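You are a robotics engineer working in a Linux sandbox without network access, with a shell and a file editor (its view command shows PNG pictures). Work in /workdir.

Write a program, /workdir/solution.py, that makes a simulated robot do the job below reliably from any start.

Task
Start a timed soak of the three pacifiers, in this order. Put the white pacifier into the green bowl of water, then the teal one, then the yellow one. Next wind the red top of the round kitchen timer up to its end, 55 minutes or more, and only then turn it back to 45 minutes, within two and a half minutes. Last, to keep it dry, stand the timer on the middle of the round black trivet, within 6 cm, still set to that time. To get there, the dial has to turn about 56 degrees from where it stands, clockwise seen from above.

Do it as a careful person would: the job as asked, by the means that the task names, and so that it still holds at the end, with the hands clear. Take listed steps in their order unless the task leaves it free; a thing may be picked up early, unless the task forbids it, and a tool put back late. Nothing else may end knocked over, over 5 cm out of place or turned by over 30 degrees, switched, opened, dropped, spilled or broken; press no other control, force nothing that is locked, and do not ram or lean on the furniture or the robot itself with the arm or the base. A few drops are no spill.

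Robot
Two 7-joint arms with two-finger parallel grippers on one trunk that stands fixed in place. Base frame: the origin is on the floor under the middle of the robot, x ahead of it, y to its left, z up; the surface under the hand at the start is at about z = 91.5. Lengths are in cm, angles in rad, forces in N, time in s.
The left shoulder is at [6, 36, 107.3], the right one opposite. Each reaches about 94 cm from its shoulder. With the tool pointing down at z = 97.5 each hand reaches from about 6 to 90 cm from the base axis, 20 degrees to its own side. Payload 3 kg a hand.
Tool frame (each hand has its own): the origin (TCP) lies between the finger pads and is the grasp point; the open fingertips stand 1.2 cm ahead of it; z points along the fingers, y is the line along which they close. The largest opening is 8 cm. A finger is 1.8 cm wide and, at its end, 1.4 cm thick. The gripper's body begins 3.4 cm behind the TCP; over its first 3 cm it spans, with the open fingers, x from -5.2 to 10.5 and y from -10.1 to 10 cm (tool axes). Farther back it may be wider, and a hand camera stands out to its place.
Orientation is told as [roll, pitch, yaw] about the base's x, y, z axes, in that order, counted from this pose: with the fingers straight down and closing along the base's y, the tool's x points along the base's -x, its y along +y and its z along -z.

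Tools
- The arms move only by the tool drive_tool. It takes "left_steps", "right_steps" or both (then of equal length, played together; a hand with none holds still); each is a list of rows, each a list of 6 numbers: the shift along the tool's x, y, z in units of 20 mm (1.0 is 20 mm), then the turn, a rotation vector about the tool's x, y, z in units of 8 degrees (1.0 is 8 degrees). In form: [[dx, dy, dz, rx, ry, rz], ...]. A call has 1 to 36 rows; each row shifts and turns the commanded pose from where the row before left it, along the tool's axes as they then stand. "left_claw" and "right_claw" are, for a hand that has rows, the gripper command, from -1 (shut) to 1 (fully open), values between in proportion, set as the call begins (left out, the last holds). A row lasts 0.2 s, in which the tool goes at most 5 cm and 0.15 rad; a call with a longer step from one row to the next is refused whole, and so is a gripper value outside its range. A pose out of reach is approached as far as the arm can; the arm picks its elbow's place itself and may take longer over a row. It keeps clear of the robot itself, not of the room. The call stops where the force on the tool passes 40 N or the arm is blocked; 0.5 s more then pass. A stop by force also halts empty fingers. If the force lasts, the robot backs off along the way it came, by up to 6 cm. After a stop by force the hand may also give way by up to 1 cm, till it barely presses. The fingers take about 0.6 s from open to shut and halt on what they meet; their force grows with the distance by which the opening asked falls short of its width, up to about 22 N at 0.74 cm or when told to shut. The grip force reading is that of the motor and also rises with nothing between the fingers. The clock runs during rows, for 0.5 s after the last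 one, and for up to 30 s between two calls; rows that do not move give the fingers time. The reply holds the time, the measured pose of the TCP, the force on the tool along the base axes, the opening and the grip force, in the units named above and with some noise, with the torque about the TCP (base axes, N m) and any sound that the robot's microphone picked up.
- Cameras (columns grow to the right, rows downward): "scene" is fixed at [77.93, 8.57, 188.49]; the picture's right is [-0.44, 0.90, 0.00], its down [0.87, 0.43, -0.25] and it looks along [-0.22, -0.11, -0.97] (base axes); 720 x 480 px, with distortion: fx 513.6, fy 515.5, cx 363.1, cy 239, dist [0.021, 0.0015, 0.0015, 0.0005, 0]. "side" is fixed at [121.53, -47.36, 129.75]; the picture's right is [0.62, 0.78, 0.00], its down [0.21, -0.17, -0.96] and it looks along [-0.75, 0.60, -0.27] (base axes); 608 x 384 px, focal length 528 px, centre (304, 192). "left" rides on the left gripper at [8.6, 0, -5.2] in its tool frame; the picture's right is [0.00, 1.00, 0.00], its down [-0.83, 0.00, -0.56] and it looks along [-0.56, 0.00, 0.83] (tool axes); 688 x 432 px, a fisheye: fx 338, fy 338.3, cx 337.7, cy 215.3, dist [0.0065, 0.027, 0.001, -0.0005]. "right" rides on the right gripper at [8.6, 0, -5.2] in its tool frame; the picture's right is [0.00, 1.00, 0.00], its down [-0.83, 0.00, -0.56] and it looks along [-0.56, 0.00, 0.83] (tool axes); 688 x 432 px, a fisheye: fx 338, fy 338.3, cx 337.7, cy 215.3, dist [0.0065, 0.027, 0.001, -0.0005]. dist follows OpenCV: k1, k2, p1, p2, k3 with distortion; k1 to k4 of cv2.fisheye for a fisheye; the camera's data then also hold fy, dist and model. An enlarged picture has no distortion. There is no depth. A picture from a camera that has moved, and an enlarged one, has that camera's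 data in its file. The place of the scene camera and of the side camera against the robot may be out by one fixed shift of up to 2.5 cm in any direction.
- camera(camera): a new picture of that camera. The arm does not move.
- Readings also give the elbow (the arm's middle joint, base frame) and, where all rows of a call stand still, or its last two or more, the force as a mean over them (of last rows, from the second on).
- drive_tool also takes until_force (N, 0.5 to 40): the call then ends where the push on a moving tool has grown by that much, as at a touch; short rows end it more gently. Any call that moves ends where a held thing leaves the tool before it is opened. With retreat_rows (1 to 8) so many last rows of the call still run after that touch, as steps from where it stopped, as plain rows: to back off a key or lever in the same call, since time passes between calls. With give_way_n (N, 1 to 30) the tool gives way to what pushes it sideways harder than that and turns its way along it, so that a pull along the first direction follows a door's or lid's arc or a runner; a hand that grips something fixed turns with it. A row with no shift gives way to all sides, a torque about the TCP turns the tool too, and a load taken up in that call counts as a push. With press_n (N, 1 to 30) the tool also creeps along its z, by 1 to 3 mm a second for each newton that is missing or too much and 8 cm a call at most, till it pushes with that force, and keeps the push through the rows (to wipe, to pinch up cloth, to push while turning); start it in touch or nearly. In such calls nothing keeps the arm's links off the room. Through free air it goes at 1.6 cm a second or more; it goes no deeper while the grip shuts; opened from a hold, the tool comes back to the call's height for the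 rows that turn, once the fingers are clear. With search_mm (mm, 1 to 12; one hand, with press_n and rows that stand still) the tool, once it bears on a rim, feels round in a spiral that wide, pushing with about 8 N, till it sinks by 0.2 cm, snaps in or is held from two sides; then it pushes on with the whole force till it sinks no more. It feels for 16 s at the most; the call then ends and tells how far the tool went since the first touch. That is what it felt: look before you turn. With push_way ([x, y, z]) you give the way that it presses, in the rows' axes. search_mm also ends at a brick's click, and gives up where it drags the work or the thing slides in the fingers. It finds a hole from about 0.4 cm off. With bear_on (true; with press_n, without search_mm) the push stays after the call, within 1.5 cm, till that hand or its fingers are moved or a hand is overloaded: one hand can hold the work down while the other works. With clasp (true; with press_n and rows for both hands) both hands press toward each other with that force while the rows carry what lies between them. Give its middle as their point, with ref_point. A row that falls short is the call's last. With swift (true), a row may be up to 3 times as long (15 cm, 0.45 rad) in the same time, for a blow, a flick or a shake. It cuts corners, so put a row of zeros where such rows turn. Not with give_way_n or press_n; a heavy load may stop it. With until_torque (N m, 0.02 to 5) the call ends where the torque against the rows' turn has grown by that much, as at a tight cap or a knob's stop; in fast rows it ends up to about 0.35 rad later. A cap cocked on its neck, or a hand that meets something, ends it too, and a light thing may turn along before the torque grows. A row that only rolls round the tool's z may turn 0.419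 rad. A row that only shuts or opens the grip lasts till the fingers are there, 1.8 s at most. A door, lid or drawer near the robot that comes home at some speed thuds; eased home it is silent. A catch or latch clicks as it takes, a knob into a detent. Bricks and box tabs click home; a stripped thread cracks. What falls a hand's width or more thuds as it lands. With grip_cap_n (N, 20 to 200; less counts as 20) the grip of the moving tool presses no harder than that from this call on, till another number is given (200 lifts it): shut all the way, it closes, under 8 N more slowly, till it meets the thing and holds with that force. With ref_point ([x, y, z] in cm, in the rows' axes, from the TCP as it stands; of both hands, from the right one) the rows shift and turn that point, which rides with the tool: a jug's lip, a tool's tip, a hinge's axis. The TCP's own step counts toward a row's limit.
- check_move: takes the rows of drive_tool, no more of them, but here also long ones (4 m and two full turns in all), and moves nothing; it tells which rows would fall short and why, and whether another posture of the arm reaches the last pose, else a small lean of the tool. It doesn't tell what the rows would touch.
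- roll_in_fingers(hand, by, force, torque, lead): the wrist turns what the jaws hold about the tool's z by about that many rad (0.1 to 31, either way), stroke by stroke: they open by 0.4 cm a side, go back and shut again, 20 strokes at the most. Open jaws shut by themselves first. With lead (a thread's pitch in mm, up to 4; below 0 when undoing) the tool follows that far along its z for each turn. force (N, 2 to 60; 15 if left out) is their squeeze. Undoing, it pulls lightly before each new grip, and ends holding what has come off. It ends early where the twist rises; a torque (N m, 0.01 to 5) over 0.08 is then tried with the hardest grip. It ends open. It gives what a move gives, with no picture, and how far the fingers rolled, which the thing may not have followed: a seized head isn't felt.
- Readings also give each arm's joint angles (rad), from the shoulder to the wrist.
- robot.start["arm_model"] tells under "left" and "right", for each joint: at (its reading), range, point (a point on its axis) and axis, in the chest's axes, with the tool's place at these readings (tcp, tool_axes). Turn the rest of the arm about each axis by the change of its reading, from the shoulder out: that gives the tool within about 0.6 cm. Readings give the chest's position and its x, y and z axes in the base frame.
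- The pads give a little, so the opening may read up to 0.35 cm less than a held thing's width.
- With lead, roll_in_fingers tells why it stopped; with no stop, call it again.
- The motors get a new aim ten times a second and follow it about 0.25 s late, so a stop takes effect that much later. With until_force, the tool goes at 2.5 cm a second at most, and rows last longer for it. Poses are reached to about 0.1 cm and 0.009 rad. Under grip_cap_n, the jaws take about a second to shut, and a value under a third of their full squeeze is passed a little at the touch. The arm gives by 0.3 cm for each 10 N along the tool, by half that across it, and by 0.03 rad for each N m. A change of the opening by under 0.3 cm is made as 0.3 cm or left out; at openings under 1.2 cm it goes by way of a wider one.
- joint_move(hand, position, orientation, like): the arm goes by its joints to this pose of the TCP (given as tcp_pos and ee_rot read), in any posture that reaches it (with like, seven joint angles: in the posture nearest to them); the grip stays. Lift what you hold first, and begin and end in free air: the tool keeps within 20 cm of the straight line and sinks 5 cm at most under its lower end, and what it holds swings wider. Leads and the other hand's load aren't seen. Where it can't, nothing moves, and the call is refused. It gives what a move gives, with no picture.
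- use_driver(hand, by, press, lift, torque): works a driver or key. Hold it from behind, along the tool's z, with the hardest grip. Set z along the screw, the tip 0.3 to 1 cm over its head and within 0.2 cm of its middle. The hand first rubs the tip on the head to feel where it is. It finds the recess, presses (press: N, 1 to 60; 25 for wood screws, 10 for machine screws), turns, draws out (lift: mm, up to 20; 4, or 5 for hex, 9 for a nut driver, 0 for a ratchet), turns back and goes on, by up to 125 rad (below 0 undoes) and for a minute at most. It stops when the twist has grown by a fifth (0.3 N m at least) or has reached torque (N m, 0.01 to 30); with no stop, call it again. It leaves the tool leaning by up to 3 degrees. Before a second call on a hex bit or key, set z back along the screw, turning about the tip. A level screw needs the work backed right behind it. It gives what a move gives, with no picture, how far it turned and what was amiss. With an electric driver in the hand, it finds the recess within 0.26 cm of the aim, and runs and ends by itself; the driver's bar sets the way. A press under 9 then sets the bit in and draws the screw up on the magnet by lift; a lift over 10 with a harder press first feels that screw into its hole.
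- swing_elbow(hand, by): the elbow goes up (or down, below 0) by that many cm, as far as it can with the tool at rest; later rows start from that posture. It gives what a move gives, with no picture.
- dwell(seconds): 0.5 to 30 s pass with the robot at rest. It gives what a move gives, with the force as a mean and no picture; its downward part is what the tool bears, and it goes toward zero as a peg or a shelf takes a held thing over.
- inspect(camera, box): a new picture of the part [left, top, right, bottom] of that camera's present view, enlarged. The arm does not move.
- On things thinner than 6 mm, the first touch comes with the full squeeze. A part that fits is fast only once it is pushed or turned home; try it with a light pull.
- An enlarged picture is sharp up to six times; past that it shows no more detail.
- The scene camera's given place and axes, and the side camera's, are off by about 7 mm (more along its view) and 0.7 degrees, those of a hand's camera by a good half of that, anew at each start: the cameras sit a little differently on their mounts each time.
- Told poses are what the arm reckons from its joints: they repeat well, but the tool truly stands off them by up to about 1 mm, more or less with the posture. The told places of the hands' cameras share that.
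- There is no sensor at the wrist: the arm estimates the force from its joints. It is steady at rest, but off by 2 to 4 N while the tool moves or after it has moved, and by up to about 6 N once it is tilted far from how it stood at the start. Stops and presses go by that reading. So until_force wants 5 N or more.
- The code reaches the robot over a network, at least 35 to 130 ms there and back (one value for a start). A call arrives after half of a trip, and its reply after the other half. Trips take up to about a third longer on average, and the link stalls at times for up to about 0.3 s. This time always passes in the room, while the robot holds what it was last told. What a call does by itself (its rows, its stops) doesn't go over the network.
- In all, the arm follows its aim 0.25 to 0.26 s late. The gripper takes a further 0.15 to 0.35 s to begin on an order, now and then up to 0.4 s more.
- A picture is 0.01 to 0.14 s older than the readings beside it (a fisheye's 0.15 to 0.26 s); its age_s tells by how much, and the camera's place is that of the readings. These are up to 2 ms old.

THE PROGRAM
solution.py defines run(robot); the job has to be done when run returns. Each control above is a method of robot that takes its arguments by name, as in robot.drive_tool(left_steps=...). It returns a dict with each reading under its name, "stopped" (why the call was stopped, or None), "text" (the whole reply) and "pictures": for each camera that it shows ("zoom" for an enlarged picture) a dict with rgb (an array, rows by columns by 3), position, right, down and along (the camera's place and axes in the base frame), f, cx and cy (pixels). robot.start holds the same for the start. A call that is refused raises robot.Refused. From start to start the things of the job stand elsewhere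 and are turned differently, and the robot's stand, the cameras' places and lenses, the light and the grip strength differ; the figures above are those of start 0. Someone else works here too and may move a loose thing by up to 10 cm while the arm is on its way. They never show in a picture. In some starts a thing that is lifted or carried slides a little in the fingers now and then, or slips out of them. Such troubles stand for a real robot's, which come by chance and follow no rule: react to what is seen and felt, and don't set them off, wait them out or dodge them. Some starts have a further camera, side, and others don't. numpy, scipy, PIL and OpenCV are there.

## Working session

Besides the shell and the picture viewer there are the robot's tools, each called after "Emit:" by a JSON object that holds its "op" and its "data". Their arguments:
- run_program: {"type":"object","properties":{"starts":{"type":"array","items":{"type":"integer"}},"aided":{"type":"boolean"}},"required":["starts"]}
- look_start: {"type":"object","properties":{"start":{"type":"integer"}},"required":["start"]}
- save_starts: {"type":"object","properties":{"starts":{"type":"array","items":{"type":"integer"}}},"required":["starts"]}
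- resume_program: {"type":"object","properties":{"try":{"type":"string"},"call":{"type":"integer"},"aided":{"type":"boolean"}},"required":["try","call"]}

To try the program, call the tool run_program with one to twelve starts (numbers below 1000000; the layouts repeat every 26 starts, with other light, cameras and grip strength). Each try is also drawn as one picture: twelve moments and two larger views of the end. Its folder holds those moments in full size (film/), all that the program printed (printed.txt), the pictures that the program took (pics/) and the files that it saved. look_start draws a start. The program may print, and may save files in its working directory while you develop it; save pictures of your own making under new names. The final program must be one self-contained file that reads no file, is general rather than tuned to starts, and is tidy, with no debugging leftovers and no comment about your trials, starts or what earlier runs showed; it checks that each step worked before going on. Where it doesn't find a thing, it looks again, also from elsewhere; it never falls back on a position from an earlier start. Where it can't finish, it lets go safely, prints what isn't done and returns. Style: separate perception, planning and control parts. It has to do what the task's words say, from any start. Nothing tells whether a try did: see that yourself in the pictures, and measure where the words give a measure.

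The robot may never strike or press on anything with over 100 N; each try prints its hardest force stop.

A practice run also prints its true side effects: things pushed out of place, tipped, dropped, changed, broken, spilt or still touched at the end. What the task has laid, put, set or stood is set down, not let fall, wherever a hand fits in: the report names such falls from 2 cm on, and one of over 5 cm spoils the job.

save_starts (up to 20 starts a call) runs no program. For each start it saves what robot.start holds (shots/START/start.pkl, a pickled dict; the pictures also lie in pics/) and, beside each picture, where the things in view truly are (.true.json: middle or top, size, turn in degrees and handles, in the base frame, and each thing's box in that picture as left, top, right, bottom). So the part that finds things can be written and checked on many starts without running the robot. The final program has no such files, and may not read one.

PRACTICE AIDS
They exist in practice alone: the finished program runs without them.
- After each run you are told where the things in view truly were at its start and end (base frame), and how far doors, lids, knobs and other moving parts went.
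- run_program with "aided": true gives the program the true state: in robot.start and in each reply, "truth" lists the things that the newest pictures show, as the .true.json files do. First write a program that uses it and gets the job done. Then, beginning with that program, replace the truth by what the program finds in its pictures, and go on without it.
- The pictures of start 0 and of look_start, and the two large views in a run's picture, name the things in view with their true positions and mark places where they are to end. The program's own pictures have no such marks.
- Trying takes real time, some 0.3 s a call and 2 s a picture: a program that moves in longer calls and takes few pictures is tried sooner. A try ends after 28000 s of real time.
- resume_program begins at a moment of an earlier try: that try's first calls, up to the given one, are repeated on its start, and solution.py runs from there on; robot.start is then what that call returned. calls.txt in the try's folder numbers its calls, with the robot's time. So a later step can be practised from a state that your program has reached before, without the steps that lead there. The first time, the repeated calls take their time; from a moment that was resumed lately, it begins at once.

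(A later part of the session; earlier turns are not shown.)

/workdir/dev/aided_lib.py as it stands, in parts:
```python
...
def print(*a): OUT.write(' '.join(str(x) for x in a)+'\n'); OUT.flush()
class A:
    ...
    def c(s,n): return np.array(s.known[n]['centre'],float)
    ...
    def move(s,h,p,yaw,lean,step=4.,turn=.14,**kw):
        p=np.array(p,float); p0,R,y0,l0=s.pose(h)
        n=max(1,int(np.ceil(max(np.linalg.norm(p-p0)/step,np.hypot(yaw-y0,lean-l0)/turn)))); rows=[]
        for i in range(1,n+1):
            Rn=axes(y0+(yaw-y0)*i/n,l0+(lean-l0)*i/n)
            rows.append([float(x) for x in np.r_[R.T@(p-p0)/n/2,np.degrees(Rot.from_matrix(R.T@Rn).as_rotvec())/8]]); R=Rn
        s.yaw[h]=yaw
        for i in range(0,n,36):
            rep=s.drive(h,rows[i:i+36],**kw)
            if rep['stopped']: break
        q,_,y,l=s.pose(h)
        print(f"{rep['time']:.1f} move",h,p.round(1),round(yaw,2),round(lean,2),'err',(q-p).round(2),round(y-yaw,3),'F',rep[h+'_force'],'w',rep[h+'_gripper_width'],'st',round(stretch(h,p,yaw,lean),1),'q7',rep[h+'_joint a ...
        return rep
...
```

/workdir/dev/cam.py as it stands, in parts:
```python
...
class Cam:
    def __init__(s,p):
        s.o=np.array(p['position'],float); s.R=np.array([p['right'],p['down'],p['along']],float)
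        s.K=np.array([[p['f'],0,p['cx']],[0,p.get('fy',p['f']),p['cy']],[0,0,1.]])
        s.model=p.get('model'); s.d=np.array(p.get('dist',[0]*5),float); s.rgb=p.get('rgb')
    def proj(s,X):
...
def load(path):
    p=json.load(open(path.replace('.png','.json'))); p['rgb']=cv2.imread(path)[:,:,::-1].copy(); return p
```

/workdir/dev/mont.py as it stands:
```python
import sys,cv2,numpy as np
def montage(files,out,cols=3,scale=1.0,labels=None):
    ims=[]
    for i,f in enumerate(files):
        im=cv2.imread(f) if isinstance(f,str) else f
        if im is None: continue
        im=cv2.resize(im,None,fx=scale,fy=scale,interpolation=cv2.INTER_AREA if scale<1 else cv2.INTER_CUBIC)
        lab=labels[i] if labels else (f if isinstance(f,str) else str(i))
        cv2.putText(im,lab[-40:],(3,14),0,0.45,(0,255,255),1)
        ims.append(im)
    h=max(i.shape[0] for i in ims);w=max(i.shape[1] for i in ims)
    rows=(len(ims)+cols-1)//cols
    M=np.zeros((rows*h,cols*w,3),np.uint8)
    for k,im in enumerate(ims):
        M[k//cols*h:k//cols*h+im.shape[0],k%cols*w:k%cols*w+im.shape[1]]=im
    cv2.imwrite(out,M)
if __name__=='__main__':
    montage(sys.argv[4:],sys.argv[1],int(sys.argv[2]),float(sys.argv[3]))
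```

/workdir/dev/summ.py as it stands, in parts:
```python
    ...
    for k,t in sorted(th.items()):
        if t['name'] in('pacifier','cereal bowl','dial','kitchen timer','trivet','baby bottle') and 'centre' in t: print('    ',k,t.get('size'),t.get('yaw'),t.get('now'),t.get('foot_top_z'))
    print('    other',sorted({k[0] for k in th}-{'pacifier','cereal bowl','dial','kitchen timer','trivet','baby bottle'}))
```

View /workdir/dev/m1.png

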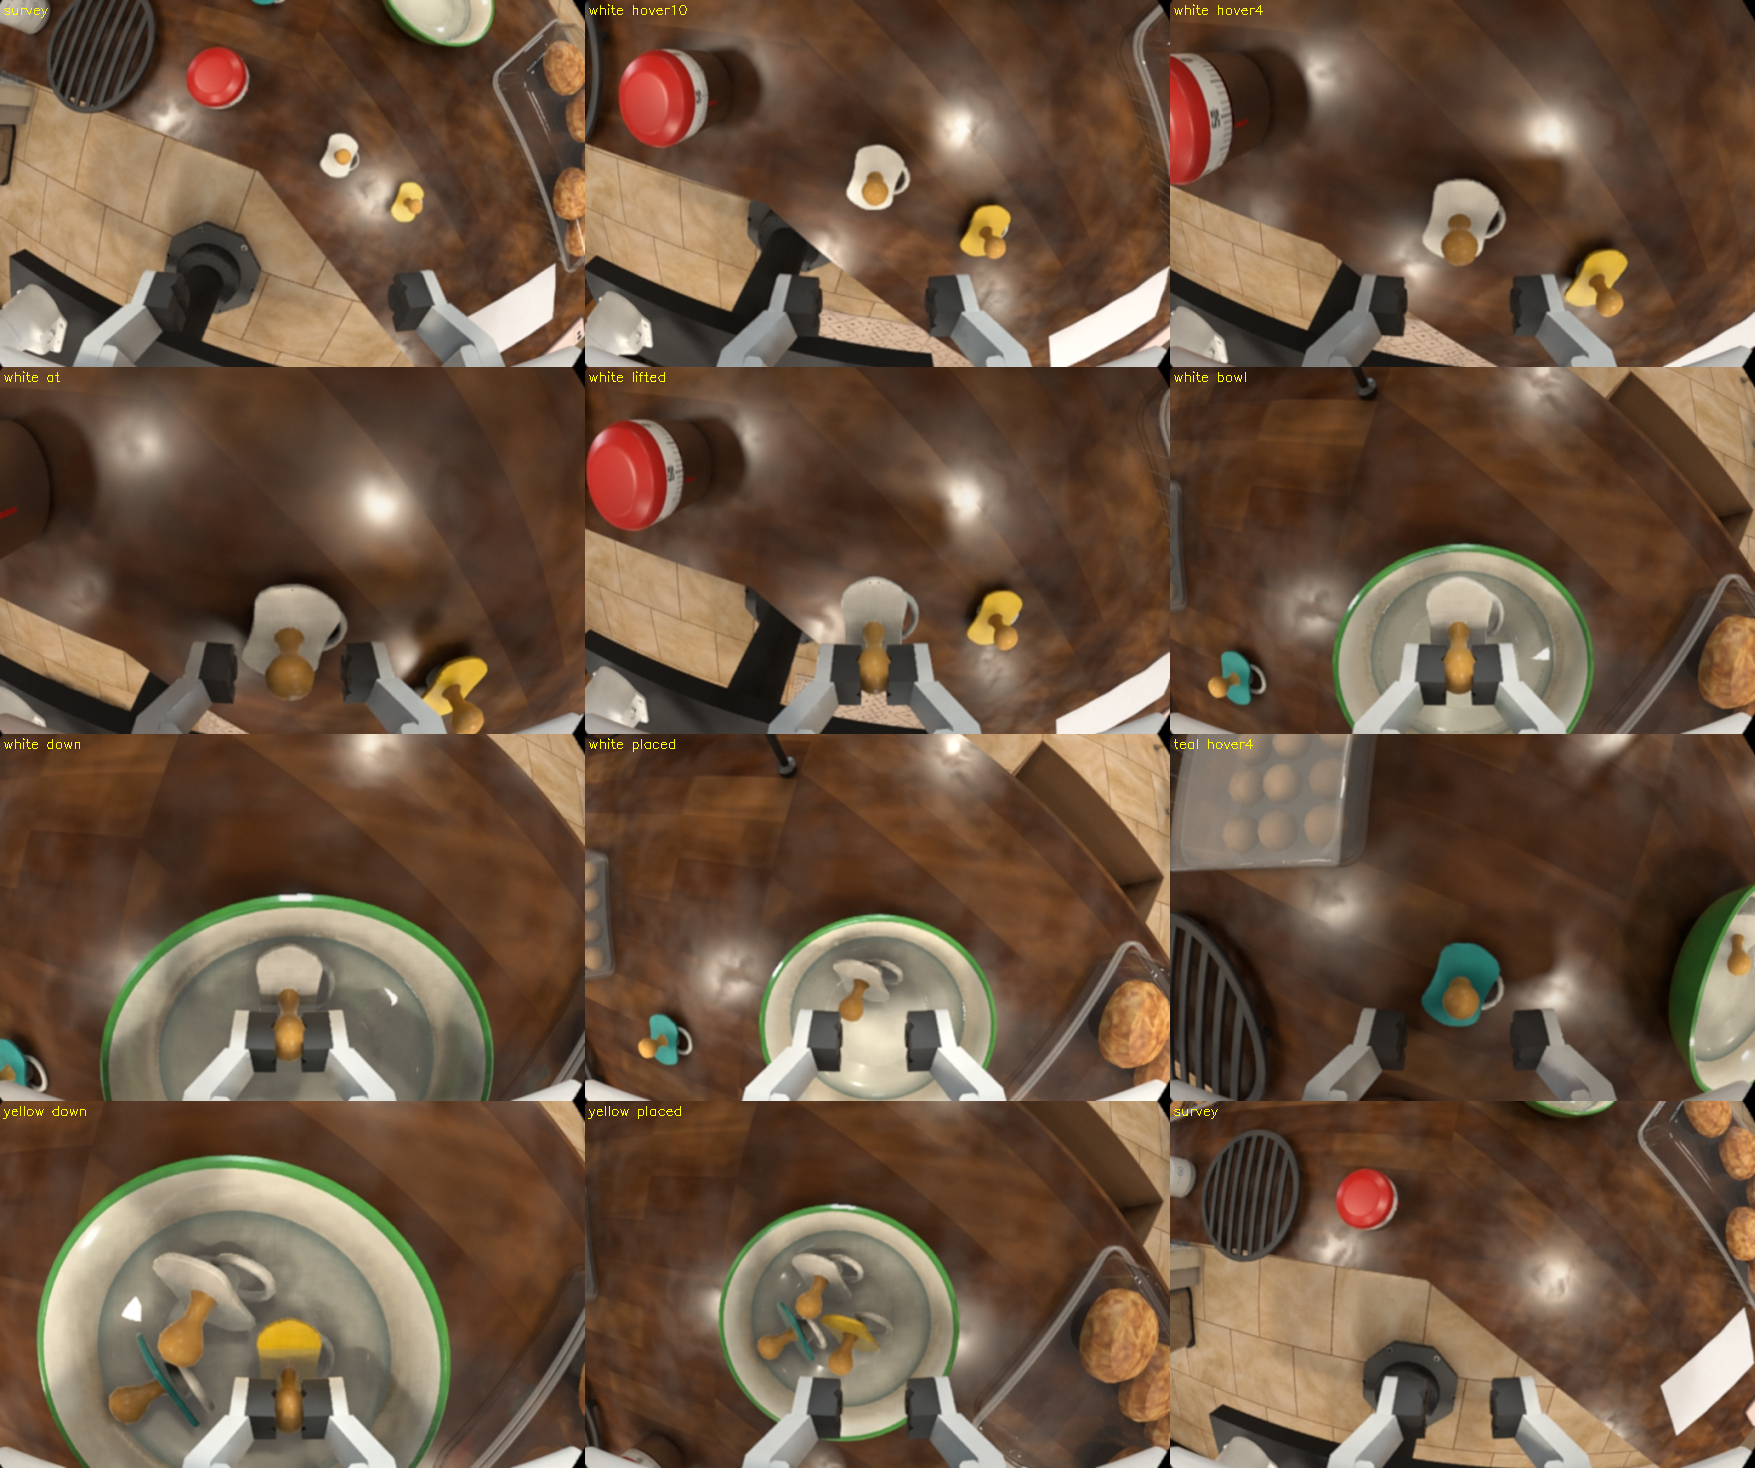

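```bash
cd /workdir/dev; cat > t3.py <<'E'
from cam import *
import pickle
from scipy.spatial.transform import Rotation as Rot
from mont import montage
DOWN=np.diag([-1.,1.,-1.])
ims=[];labs=[]
for s in (0,3,5,7,9,12):
    d=pickle.load(open(f'../shots/{s}/start.pkl','rb'))
    for h in('left',):
        p=d['pictures'][h]; c=Cam(p); R=Rot.from_euler('xyz',d[h+'_ee_rot']).as_matrix()@DOWN; t=np.array(d[h+'_tcp_pos'])
        y=np.arange(-7,7,0.0125); z=np.arange(2,-2.5,-0.0125)
        X=np.stack(np.broadcast_arrays(0.9,y[None,:],z[:,None]),-1)@R.T+t
        uv=c.proj(X).astype(np.float32); im=cv2.remap(c.rgb,uv[...,0],uv[...,1],cv2.INTER_CUBIC)[:,:,::-1].copy()
        im=np.concatenate([im[:,:320],im[:,-320:]],1)
        for k in range(0,640,80): im[::6,k]=(0,255,0)
        for k in range(0,360,80): im[k,::6]=(0,255,0)
        ims.append(im);labs.append(f'{s}{h}')
montage(ims,'m1.png',2,1,labs)
E
python3 t3.py
```

```text
(no output)
```

View /workdir/dev/m1.png

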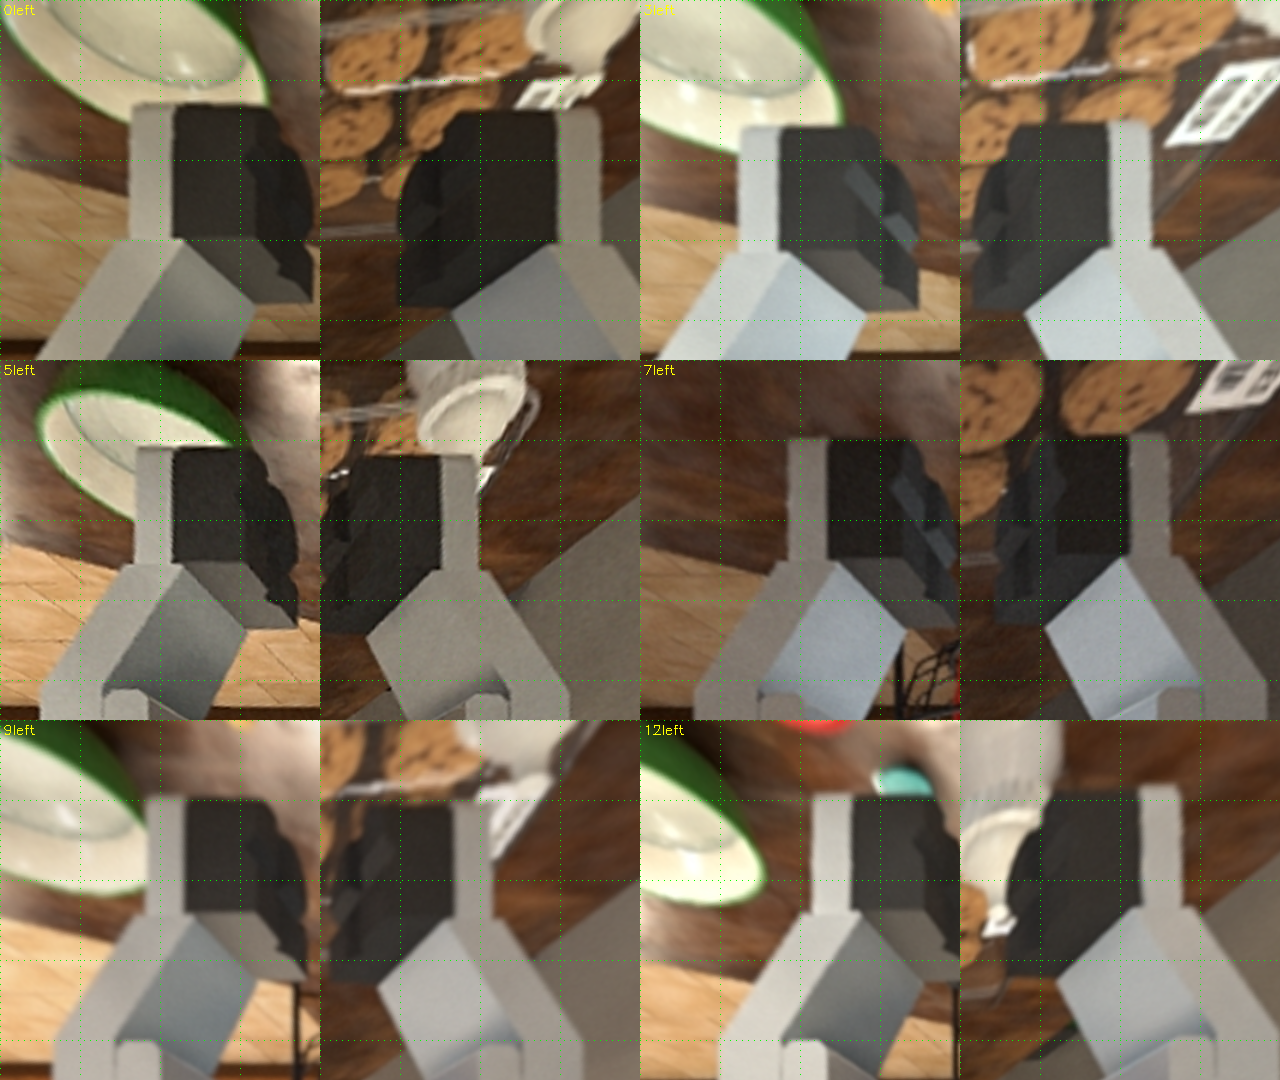

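```bash
cd /workdir/dev; cat > t4.py <<'E'
from cam import *
import pickle,time
from scipy.spatial.transform import Rotation as Rot
from scipy.ndimage import map_coordinates
from mont import montage
DOWN=np.diag([-1.,1.,-1.])
EDGES=[((0.85,0.85),(0.85,-0.45),(1,0),1),   # pad | strip
       ((0.70,-0.68),(0.05,-1.24),(.65,-.76),1),
       ((0.95,1.1),(1.25,1.1),(0,1),0),
       ((0.1,1.1),(0.7,1.1),(0,1),0),
       ((1.36,0.85),(1.36,-0.4),(1,0),0)]
def calib(p,t,R,w,edges=EDGES):
    c=Cam(p); g=np.log(cv2.GaussianBlur(c.rgb.astype(np.float32).mean(2),(0,0),.8)+12)
    P=[];N=[];S=[]
    for a,b,n,s in edges:
        k=max(2,int(np.hypot(*np.subtract(a,b))/.15))
        for q in np.linspace(a,b,k):
            for side in(-1,1):
                P.append([.9,side*(w/2+q[0]),q[1]]);N.append([0,side*n[0],n[1]]);S.append(s)
    P,N,S=np.array(P),np.array(N),np.array(S)
    best=np.zeros(3)
    for span,n,d in ((.9,19,.12),(.15,9,.07),(.04,7,.06)):
        a=np.linspace(-span,span,n); G=best+np.stack(np.meshgrid(a,a,1.6*a),-1).reshape(-1,3)
        def val(Q):
            uv=c.proj((Q@R.T+t)[None]-(G@c.R)[:,None]); return map_coordinates(g,[uv[...,1],uv[...,0]],order=1)
        e=val(P+d*N)-val(P-d*N); sc=np.where(S,e,.5*np.abs(e)).mean(1); best=G[sc.argmax()]
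    return best,sc.max()
if __name__=='__main__':
  out=[]
  for s in range(20):
    d=pickle.load(open(f'../shots/{s}/start.pkl','rb'))
    for h in('left','right'):
        R=Rot.from_euler('xyz',d[h+'_ee_rot']).as_matrix()@DOWN; t=np.array(d[h+'_tcp_pos']); t0=time.time()
        b,sc=calib(d['pictures'][h],t,R,d[h+'_gripper_width']); out.append(b); print(s,h,b.round(2),round(sc,2),end=' | ')
    print()
  print(np.mean(out,0),np.std(out,0),time.time()-t0, d['pictures'][h]['along'],d['pictures'][h]['position'])
  for s in (1,5,13):
    L=pickle.load(open(f'../runs/005_start{s}/log.pkl','rb'))
    for l in L:
        h=l['cam']
        if h=='scene' or not any(k in l['tag'] for k in('survey','hover10','hover11','bowl','end')): continue
        d=l['last'];R=Rot.from_euler('xyz',d[h+'_ee_rot']).as_matrix()@DOWN; t=np.array(d[h+'_tcp_pos'])
        b,sc=calib(l['pic'],t,R,d[h+'_gripper_width']); print(s,h,l['tag'],d[h+'_gripper_width'],b.round(2),round(sc,2))
E
python3 t4.py
```

```text
0 left [-0.49  0.2   1.08] 0.52 | 0 right [ 0.18  0.3  -0.34] 0.52 | 
1 left [ 0.05 -0.1  -0.6 ] 0.55 | 1 right [-0.01 -0.25 -0.08] 0.51 | 
2 left [-0.02  0.3   0.3 ] 0.49 | 2 right [ 0.09  0.38 -0.2 ] 0.49 | 
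3 left [ 0.2  -0.09  0.7 ] 0.52 | 3 right [-0.22  0.44 -0.5 ] 0.53 | 
4 left [0.34 0.03 1.26] 0.44 | 4 right [-0.01  0.24  0.36] 0.53 | 
5 left [ 0.18 -0.15 -0.28] 0.51 | 5 right [ 0.2   0.19 -0.68] 0.46 | 
6 left [-0.1   0.62  0.42] 0.52 | 6 right [-0.01  0.34  0.58] 0.54 | 
7 left [-0.21  0.11 -0.06] 0.53 | 7 right [ 0.41 -0.09  0.36] 0.53 | 
8 left [ 0.09  0.05 -0.34] 0.51 | 8 right [-0.45 -0.55  0.16] 0.53 | 
9 left [ 0.01 -0.09 -0.4 ] 0.43 | 9 right [-0.44  0.2   0.3 ] 0.43 | 
10 left [ 0.21 -0.35  0.32] 0.44 | 10 right [-0.11  0.56  0.36] 0.46 | 
11 left [-0.26  0.28 -0.1 ] 0.48 | 11 right [ 0.04 -0.25 -0.06] 0.53 | 
12 left [-0.45  0.1  -0.28] 0.49 | 12 right [-0.3   0.14 -0.64] 0.48 | 
13 left [-0.02  0.3   0.22] 0.5 | 13 right [-0.01 -0.01  0.04] 0.52 | 
14 left [-0.1   0.32  0.36] 0.54 | 14 right [ 0.38 -0.21  0.86] 0.52 | 
15 left [ 0.3   0.08 -0.88] 0.47 | 15 right [-0.12  0.45  0.06] 0.47 | 
16 left [0.18 0.15 1.16] 0.5 | 16 right [-0.08  0.01  0.16] 0.49 | 
17 left [ 0.1   0.13 -0.04] 0.55 | 17 right [ 0.24 -0.34  0.14] 0.46 | 
18 left [ 0.46 -0.02 -0.22] 0.49 | 18 right [ 0.06 -0.05  0.16] 0.51 | 
19 left [-0.19 -0.05  0.38] 0.51 | 19 right [ 0.45 -0.55 -0.24] 0.52 | 
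[0.0131875  0.06914583 0.09466667] [0.24558928 0.27141645 0.48875843] 0.08826994895935059 [ 0.5627  0.0013 -0.8267] [ 52.44 -26.97 128.99]
1 right survey 8.0 [-0.1  -0.24 -0.08] 0.5
1 right white hover10 4.0 [-0.14 -0.21  0.1 ] 0.48
1 right white bowl 0.9 [-0.1  -0.16  0.48] 0.38
1 right teal hover10 4.0 [-0.12 -0.31  0.22] 0.47
1 right teal bowl 1.01 [-0.1  -0.11  0.34] 0.38
1 right yellow hover10 4.03 [-0.08 -0.24  0.12] 0.54
1 right yellow bowl 0.9 [-0.1  -0.21  0.46] 0.38
1 right survey 2.41 [-0.09 -0.2   0.16] 0.45
1 left timer hover11 8.0 [ 0.04 -0.09 -0.62] 0.46
1 left timer end 7.95 [ 0.05 -0.17 -0.58] 0.53
5 right survey 7.99 [ 0.26  0.09 -0.76] 0.51
5 right white hover10 4.0 [ 0.3  0.1 -0.5] 0.51
5 right white bowl 0.94 [ 0.3   0.12 -0.3 ] 0.41
5 right teal hover10 4.03 [ 0.46  0.11 -0.46] 0.49
5 right teal bowl 0.94 [ 0.25  0.16 -0.28] 0.35
5 right yellow hover10 4.03 [ 0.29  0.11 -0.5 ] 0.51
5 right yellow bowl 0.83 [ 0.3   0.14 -0.18] 0.39
5 right survey 2.45 [ 0.31  0.11 -0.4 ] 0.52
5 left timer hover11 7.99 [ 0.16 -0.14 -0.26] 0.44
5 left timer end 7.96 [ 0.15 -0.05 -0.24] 0.56
13 right survey 7.99 [-0.06  0.    0.06] 0.54
13 right white hover10 4.0 [-0.11 -0.02  0.24] 0.53
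13 right white bowl 0.89 [-0.1  -0.01  0.52] 0.41
13 right teal hover10 4.0 [-0.11 -0.09  0.22] 0.54
13 right teal bowl 0.89 [-0.09  0.02  0.6 ] 0.35
13 right yellow hover10 4.0 [-0.1  -0.04  0.28] 0.52
13 right yellow bowl 0.81 [-0.14  0.11  0.38] 0.38
13 right survey 2.41 [-0.15 -0.04  0.32] 0.58
13 left timer hover11 7.99 [-0.06  0.3   0.22] 0.43
13 left timer end 7.96 [0.05 0.29 0.2 ] 0.47
```

```bash
cd /workdir/dev; cat > data.py <<'E'
import pickle,glob,json,numpy as np
from scipy.spatial.transform import Rotation as Rot
DOWN=np.diag([-1.,1.,-1.])
def logs(pat='005'):
    for f in sorted(glob.glob(f'/workdir/runs/{pat}_start*/log.pkl')):
        yield f.split('/')[-2],pickle.load(open(f,'rb'))
def tool(d,h): return np.array(d[h+'_tcp_pos']),Rot.from_euler('xyz',d[h+'_ee_rot']).as_matrix()@DOWN,d[h+'_gripper_width']
def shots():
    for s in range(20):
        d=pickle.load(open(f'/workdir/shots/{s}/start.pkl','rb'))
        T={}
        for c in d['pictures']:
            for t in json.load(open(f'/workdir/shots/{s}/pics/000_{c}.true.json'))['things']:
                if 'centre' in t: T.setdefault(t['name'],{})[tuple(t['centre'])]=t
        k={n:list(v.values())[0] for n,v in T.items()}
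        ps=sorted(T['pacifier'].values(),key=lambda t:t['centre'][1])
        if len(ps)==3:
            for n,t in zip(('yellow','white','teal'),ps): k[n]=t
        k['all']=T
        yield s,d,k
def teat(t):
    y=np.radians(t['yaw']); return np.array(t['centre'])*[1,1,0]+[-.4*np.sin(y),.4*np.cos(y),94.85]
E
cat > t5.py <<'E'
from cam import *
from data import *
from t4 import calib
from mont import montage
ims=[];labs=[]
for name,L in logs():
    s=L[1]; t,R,w=tool(s['last'],'right'); b,_=calib(s['pic'],t,R,w)
    for l in L:
        if 'hover' in l['tag'] and l['cam']=='right':
            n=l['tag'].split()[0]; c=Cam(l['pic']); c.o=c.o+b@c.R; P=teat(l['known'][n]); u,v=c.proj(P).round().astype(int)
            r=int(338*3.6/np.linalg.norm(P-c.o)); im=cv2.resize(cv2.getRectSubPix(c.rgb,(2*r,2*r),(float(u),float(v-r*.3))),(170,170))[:,:,::-1].copy()
            cv2.circle(im,(85,int(85*1.3)),1,(255,0,0),-1)
            ims.append(im); hsv=cv2.cvtColor(c.rgb[v-2:v+3,u-2:u+3].mean((0,1)).astype(np.uint8)[None,None],cv2.COLOR_RGB2HSV)[0,0]; labs.append(str(hsv))
    while len(ims)%6: ims.pop();labs.pop()
montage(ims,'m1.png',6,1,labs)
for s,d,k in shots():
    print(s,{n:sorted(v)[0][:2] for n,v in k['all'].items() if 'apple' in n or n in('trivet','baby bottle','cereal bowl','kitchen timer')})
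E
python3 t5.py
```

```text
0 {'cereal bowl': (82.4, -9.8), 'kitchen timer': (68.0, 7.0), 'trivet': (68.0, 26.0), 'baby bottle': (70.5, 42.0)}
1 {'cereal bowl': (92.9, -21.6), 'kitchen timer': (73.0, -3.0), 'trivet': (73.0, 16.0)}
2 {'cereal bowl': (82.2, -15.1), 'kitchen timer': (63.0, -3.0), 'trivet': (63.0, 16.0), 'baby bottle': (65.5, 32.0)}
3 {'cereal bowl': (83.1, -8.0), 'kitchen timer': (68.0, 7.0), 'trivet': (68.0, 26.0), 'baby bottle': (70.5, 42.0)}
4 {'cereal bowl': (85.9, -13.6), 'kitchen timer': (63.0, 2.0), 'trivet': (63.0, 21.0), 'baby bottle': (65.5, 37.0)}
5 {'cereal bowl': (84.9, -14.4), 'kitchen timer': (68.0, 2.0), 'trivet': (67.3, 16.0)}
6 {'cereal bowl': (72.4, -16.7), 'kitchen timer': (63.0, 2.0), 'trivet': (63.0, 21.0), 'baby bottle': (65.5, 37.0)}
7 {'cereal bowl': (77.9, -20.7), 'kitchen timer': (68.0, -3.0), 'trivet': (68.0, 16.0), 'baby bottle': (70.5, 32.0)}
8 {'cereal bowl': (87.3, -12.1), 'kitchen timer': (68.0, 2.0), 'trivet': (68.0, 21.0), 'baby bottle': (70.5, 37.0)}
9 {'cereal bowl': (86.4, -14.4), 'kitchen timer': (68.0, 2.0), 'trivet': (68.0, 21.0), 'baby bottle': (70.5, 37.0)}
10 {'cereal bowl': (86.3, -14.6), 'kitchen timer': (68.0, 2.0), 'baby bottle': (70.5, 37.0), 'trivet': (68.0, 21.0)}
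11 {'cereal bowl': (86.6, -8.3), 'kitchen timer': (63.0, 7.0), 'trivet': (63.0, 26.0), 'baby bottle': (65.5, 42.0)}
12 {'cereal bowl': (83.0, -20.6), 'kitchen timer': (73.0, -3.0), 'trivet': (73.0, 16.0), 'baby bottle': (75.5, 32.0)}
13 {'cereal bowl': (76.4, -13.1), 'kitchen timer': (68.0, 2.0), 'trivet': (68.0, 21.0), 'baby bottle': (70.5, 37.0)}
14 {'cereal bowl': (83.4, -16.1), 'kitchen timer': (63.0, 2.0), 'trivet': (63.0, 21.0), 'baby bottle': (65.5, 37.0)}
15 {'cereal bowl': (71.9, -7.4), 'kitchen timer': (63.0, 7.0), 'trivet': (63.0, 26.0), 'baby bottle': (65.5, 42.0)}
16 {'cereal bowl': (90.0, -8.8), 'kitchen timer': (68.0, 7.0), 'trivet': (68.0, 26.0), 'baby bottle': (70.5, 42.0)}
17 {'cereal bowl': (84.8, -21.6), 'kitchen timer': (73.0, -3.0), 'trivet': (73.0, 16.0), 'baby bottle': (75.5, 32.0)}
18 {'cereal bowl': (84.4, -15.1), 'kitchen timer': (68.0, 2.0), 'trivet': (68.0, 21.0), 'baby bottle': (70.5, 37.0)}
19 {'cereal bowl': (83.2, -6.4), 'kitchen timer': (63.0, 7.0), 'trivet': (63.0, 26.0), 'baby bottle': (65.5, 42.0)}
```

View /workdir/dev/m1.png

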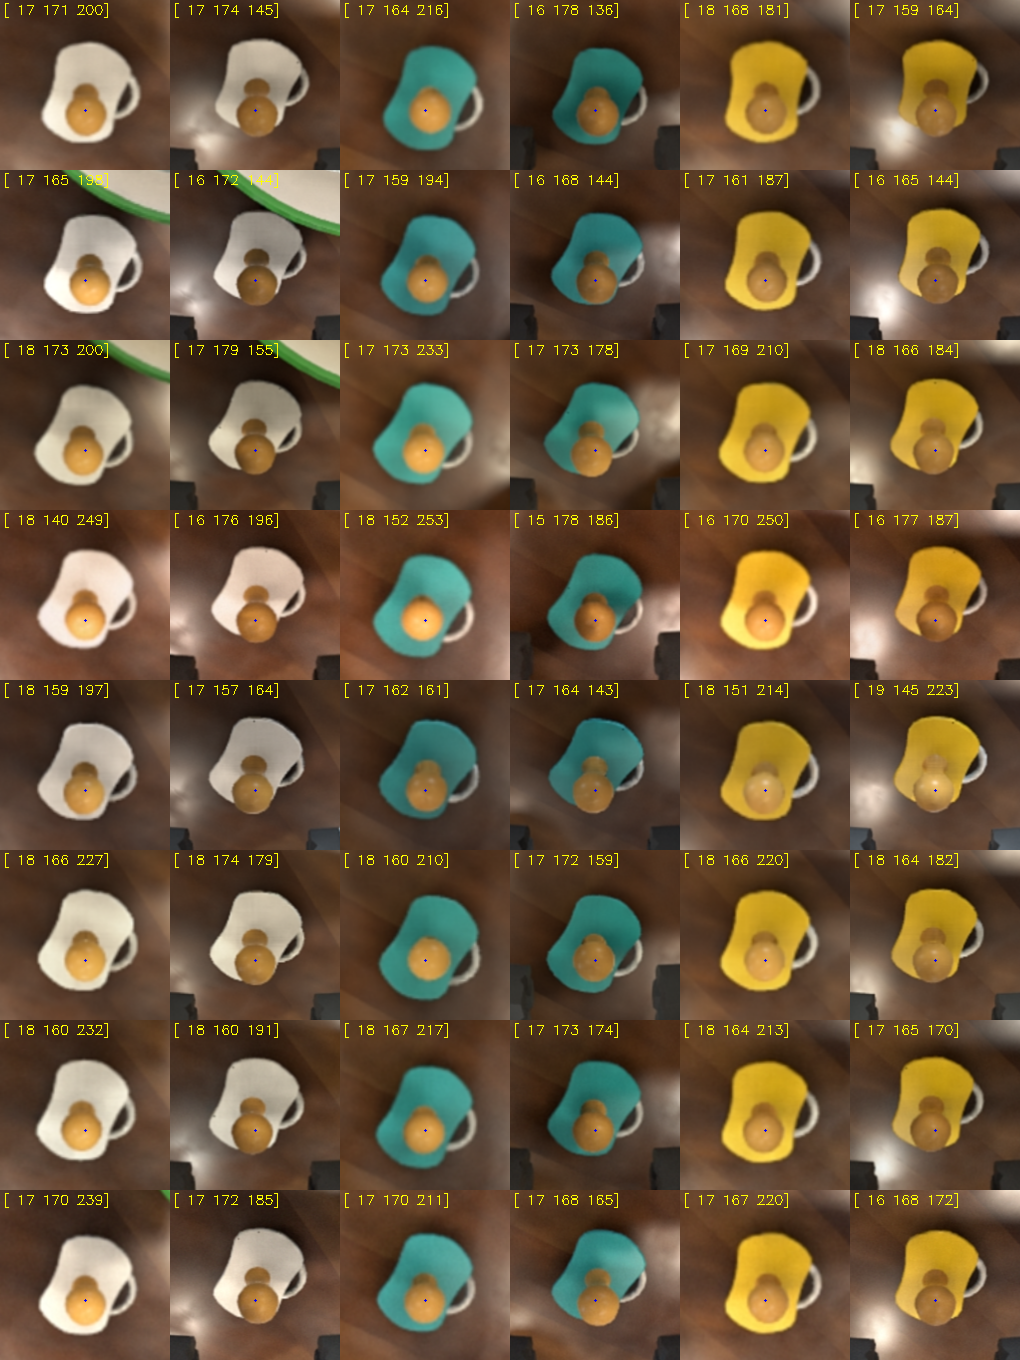

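```bash
cd /workdir/dev; cat > t6.py <<'E'
from cam import *
from data import *
from t4 import calib
S={}
def add(k,c,P):
    for u,v in c.proj(np.array(P).reshape(-1,3)).round().astype(int):
        if 2<u<c.rgb.shape[1]-3 and 2<v<c.rgb.shape[0]-3: S.setdefault(k,[]).append(c.rgb[v-1:v+2,u-1:u+2].mean((0,1)))
rng=np.random.default_rng(0)
for name,L in logs():
    s=L[1]; t,R,w=tool(s['last'],'right'); b,_=calib(s['pic'],t,R,w)
    for l in L:
        if 'hover' in l['tag'] and l['cam']=='right':
            n=l['tag'].split()[0]; c=Cam(l['pic']); c.o=c.o+b@c.R; P=teat(l['known'][n])
            add('teat',c,[P+[x,y,-.1] for x in(-.35,0,.35) for y in(-.35,0,.35)])
            add(n,c,[P+[x,y,-2.1] for x in(1.2,1.7) for y in(-.7,0,.7)])
            add('wood',c,P*[1,1,0]+np.c_[rng.uniform(4,7,20),rng.uniform(-4,4,20),np.full(20,91.5)])
        if l['tag'].endswith('bowl'):
            c=Cam(l['pic']); c.o=c.o+b@c.R; B=np.array(l['known']['cereal bowl']['centre'])*[1,1,0]; a=np.linspace(-1.2,1.2,8)
            add('rim',c,B+np.c_[7.25*np.cos(a),7.25*np.sin(a),97.05+0*a]); add('cream',c,B+np.c_[6.5*np.cos(a),6.5*np.sin(a),97.05+0*a])
        if l['tag']=='survey':
            c=Cam(l['pic']); c.o=c.o+b@c.R; B=np.array(l['known']['kitchen timer']['centre'])*[1,1,0]
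            add('red',c,B+np.c_[rng.uniform(-1.6,1.6,(10,2)),np.full(10,97.6)])
for k,v in S.items():
    v=np.array(v); h=cv2.cvtColor((v/255).astype(np.float32)[None],cv2.COLOR_RGB2HSV)[0]; 
    if k=='red': h[:,0]=(h[:,0]+180)%360-180
    print(k,len(v)); 
    for i,nm in enumerate('HSV'): print('   ',nm,np.percentile(h[:,i],[0,2,10,50,90,98,100]).round(2))
E
python3 t6.py; python3 - <<'E'
import sys; sys.path.insert(0,'/workdir/dev')
from data import *
names=set()
for s,d,k in shots():
    T=k['kitchen timer']['centre']
    for n,v in k['all'].items():
        if n not in names:
            names.add(n); t=list(v.values())[0]; print(s,n,np.round(np.subtract(t['centre'],[T[0],T[1],0]),1),t.get('size'),t.get('foot_top_z'))
E
```

```text
red 160
    H [-4.28  0.99  3.25  4.81  7.26  8.58  9.97]
    S [0.38 0.41 0.45 0.57 0.73 0.78 0.82]
    V [0.62 0.65 0.75 0.87 0.98 0.99 1.  ]
teat 432
    H [28.5  30.46 32.06 34.31 36.22 38.24 39.27]
    S [0.42 0.54 0.58 0.65 0.69 0.72 0.75]
    V [0.39 0.46 0.55 0.71 0.91 0.99 1.  ]
white 96
    H [25.73 26.2  28.21 35.71 41.45 44.11 44.91]
    S [0.1  0.11 0.12 0.15 0.2  0.23 0.23]
    V [0.55 0.56 0.58 0.77 0.89 0.97 0.98]
wood 960
    H [ 17.45  18.53  20.24  23.59  35.3   64.42 111.31]
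    S [0.06 0.11 0.2  0.49 0.65 0.7  0.74]
    V [0.16 0.22 0.27 0.36 0.71 0.84 0.99]
rim 192
    H [ 44.49  79.43  95.38 109.43 119.72 127.6  162.78]
    S [0.09 0.24 0.35 0.51 0.57 0.6  0.62]
    V [0.26 0.34 0.44 0.54 0.63 0.73 0.97]
cream 192
    H [27.87 28.58 30.33 39.48 48.53 68.94 88.46]
    S [0.04 0.08 0.14 0.2  0.26 0.3  0.32]
    V [0.37 0.46 0.54 0.7  0.86 0.95 0.98]
teal 96
    H [163.89 165.7  168.64 171.94 177.33 177.88 178.24]
    S [0.39 0.43 0.48 0.59 0.67 0.68 0.69]
    V [0.39 0.42 0.44 0.52 0.67 0.71 0.73]
yellow 96
    H [40.38 40.8  41.38 44.58 45.46 45.81 46.03]
    S [0.79 0.8  0.83 0.86 0.89 0.9  0.9 ]
    V [0.67 0.68 0.71 0.77 0.84 0.92 0.97]
0 pacifier [ -3.  -15.4  93.5] [4.8, 4.4, 4.1] [91.5, 95.6]
0 cereal bowl [ 14.4 -16.8  94.3] [15.0, 14.6, 5.6] [91.5, 97.1]
0 dial [ 0.   0.  96.3] None None
0 kitchen timer [ 0.   0.  93.2] [6.2, 6.2, 3.4] [91.5, 94.9]
0 bottle teat [  2.5  35.  105.1] [4.9, 4.9, 5.4] [102.4, 107.8]
0 muffin box lid [ 12.1 -49.   98.4] None None
0 trivet [ 0.  19.  92.4] [18.0, 18.0, 1.8] [91.5, 93.3]
0 muffin [  6.  -50.6  95.4] None None
0 baby bottle [ 2.5 35.  97.6] [6.0, 5.8, 12.2] [91.5, 103.7]
0 muffin box [ 12.  -49.   93.5] [35.0, 18.5, 4.0] [91.5, 95.5]
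0 paper towel [-16.8 -56.5  91.6] None None
3 walnut [16.2 16.5 93. ] [2.6, 2.6, 2.2] [91.9, 94.1]
3 nut tub lid [21.5 15.  96.4] [14.1, 11.6, 0.6] [96.1, 96.7]
6 cookie [17.1 31.8 94.4] [6.6, 6.6, 1.0] [93.9, 94.9]
```

```bash
cd /workdir/dev; cat > v2.py <<'E'
import sys
from data import *
from mont import montage
ims=[];labs=[]
tags=sys.argv[1].split(',')
for name,L in logs():
    if name.split('start')[1] not in sys.argv[2].split(','): continue
    for t in tags:
        l=[l for l in L if l['tag']==t][-1]; ims.append(l['pic']['rgb'][:,:,::-1].copy()); labs.append(name+t)
montage(ims,'m1.png',len(tags),float(sys.argv[3]),labs)
E
python3 v2.py "timer hover11,timer hover4,timer lifted,timer trivet,timer end" 1,3,6,15,16 0.55
```

```text
(no output)
```

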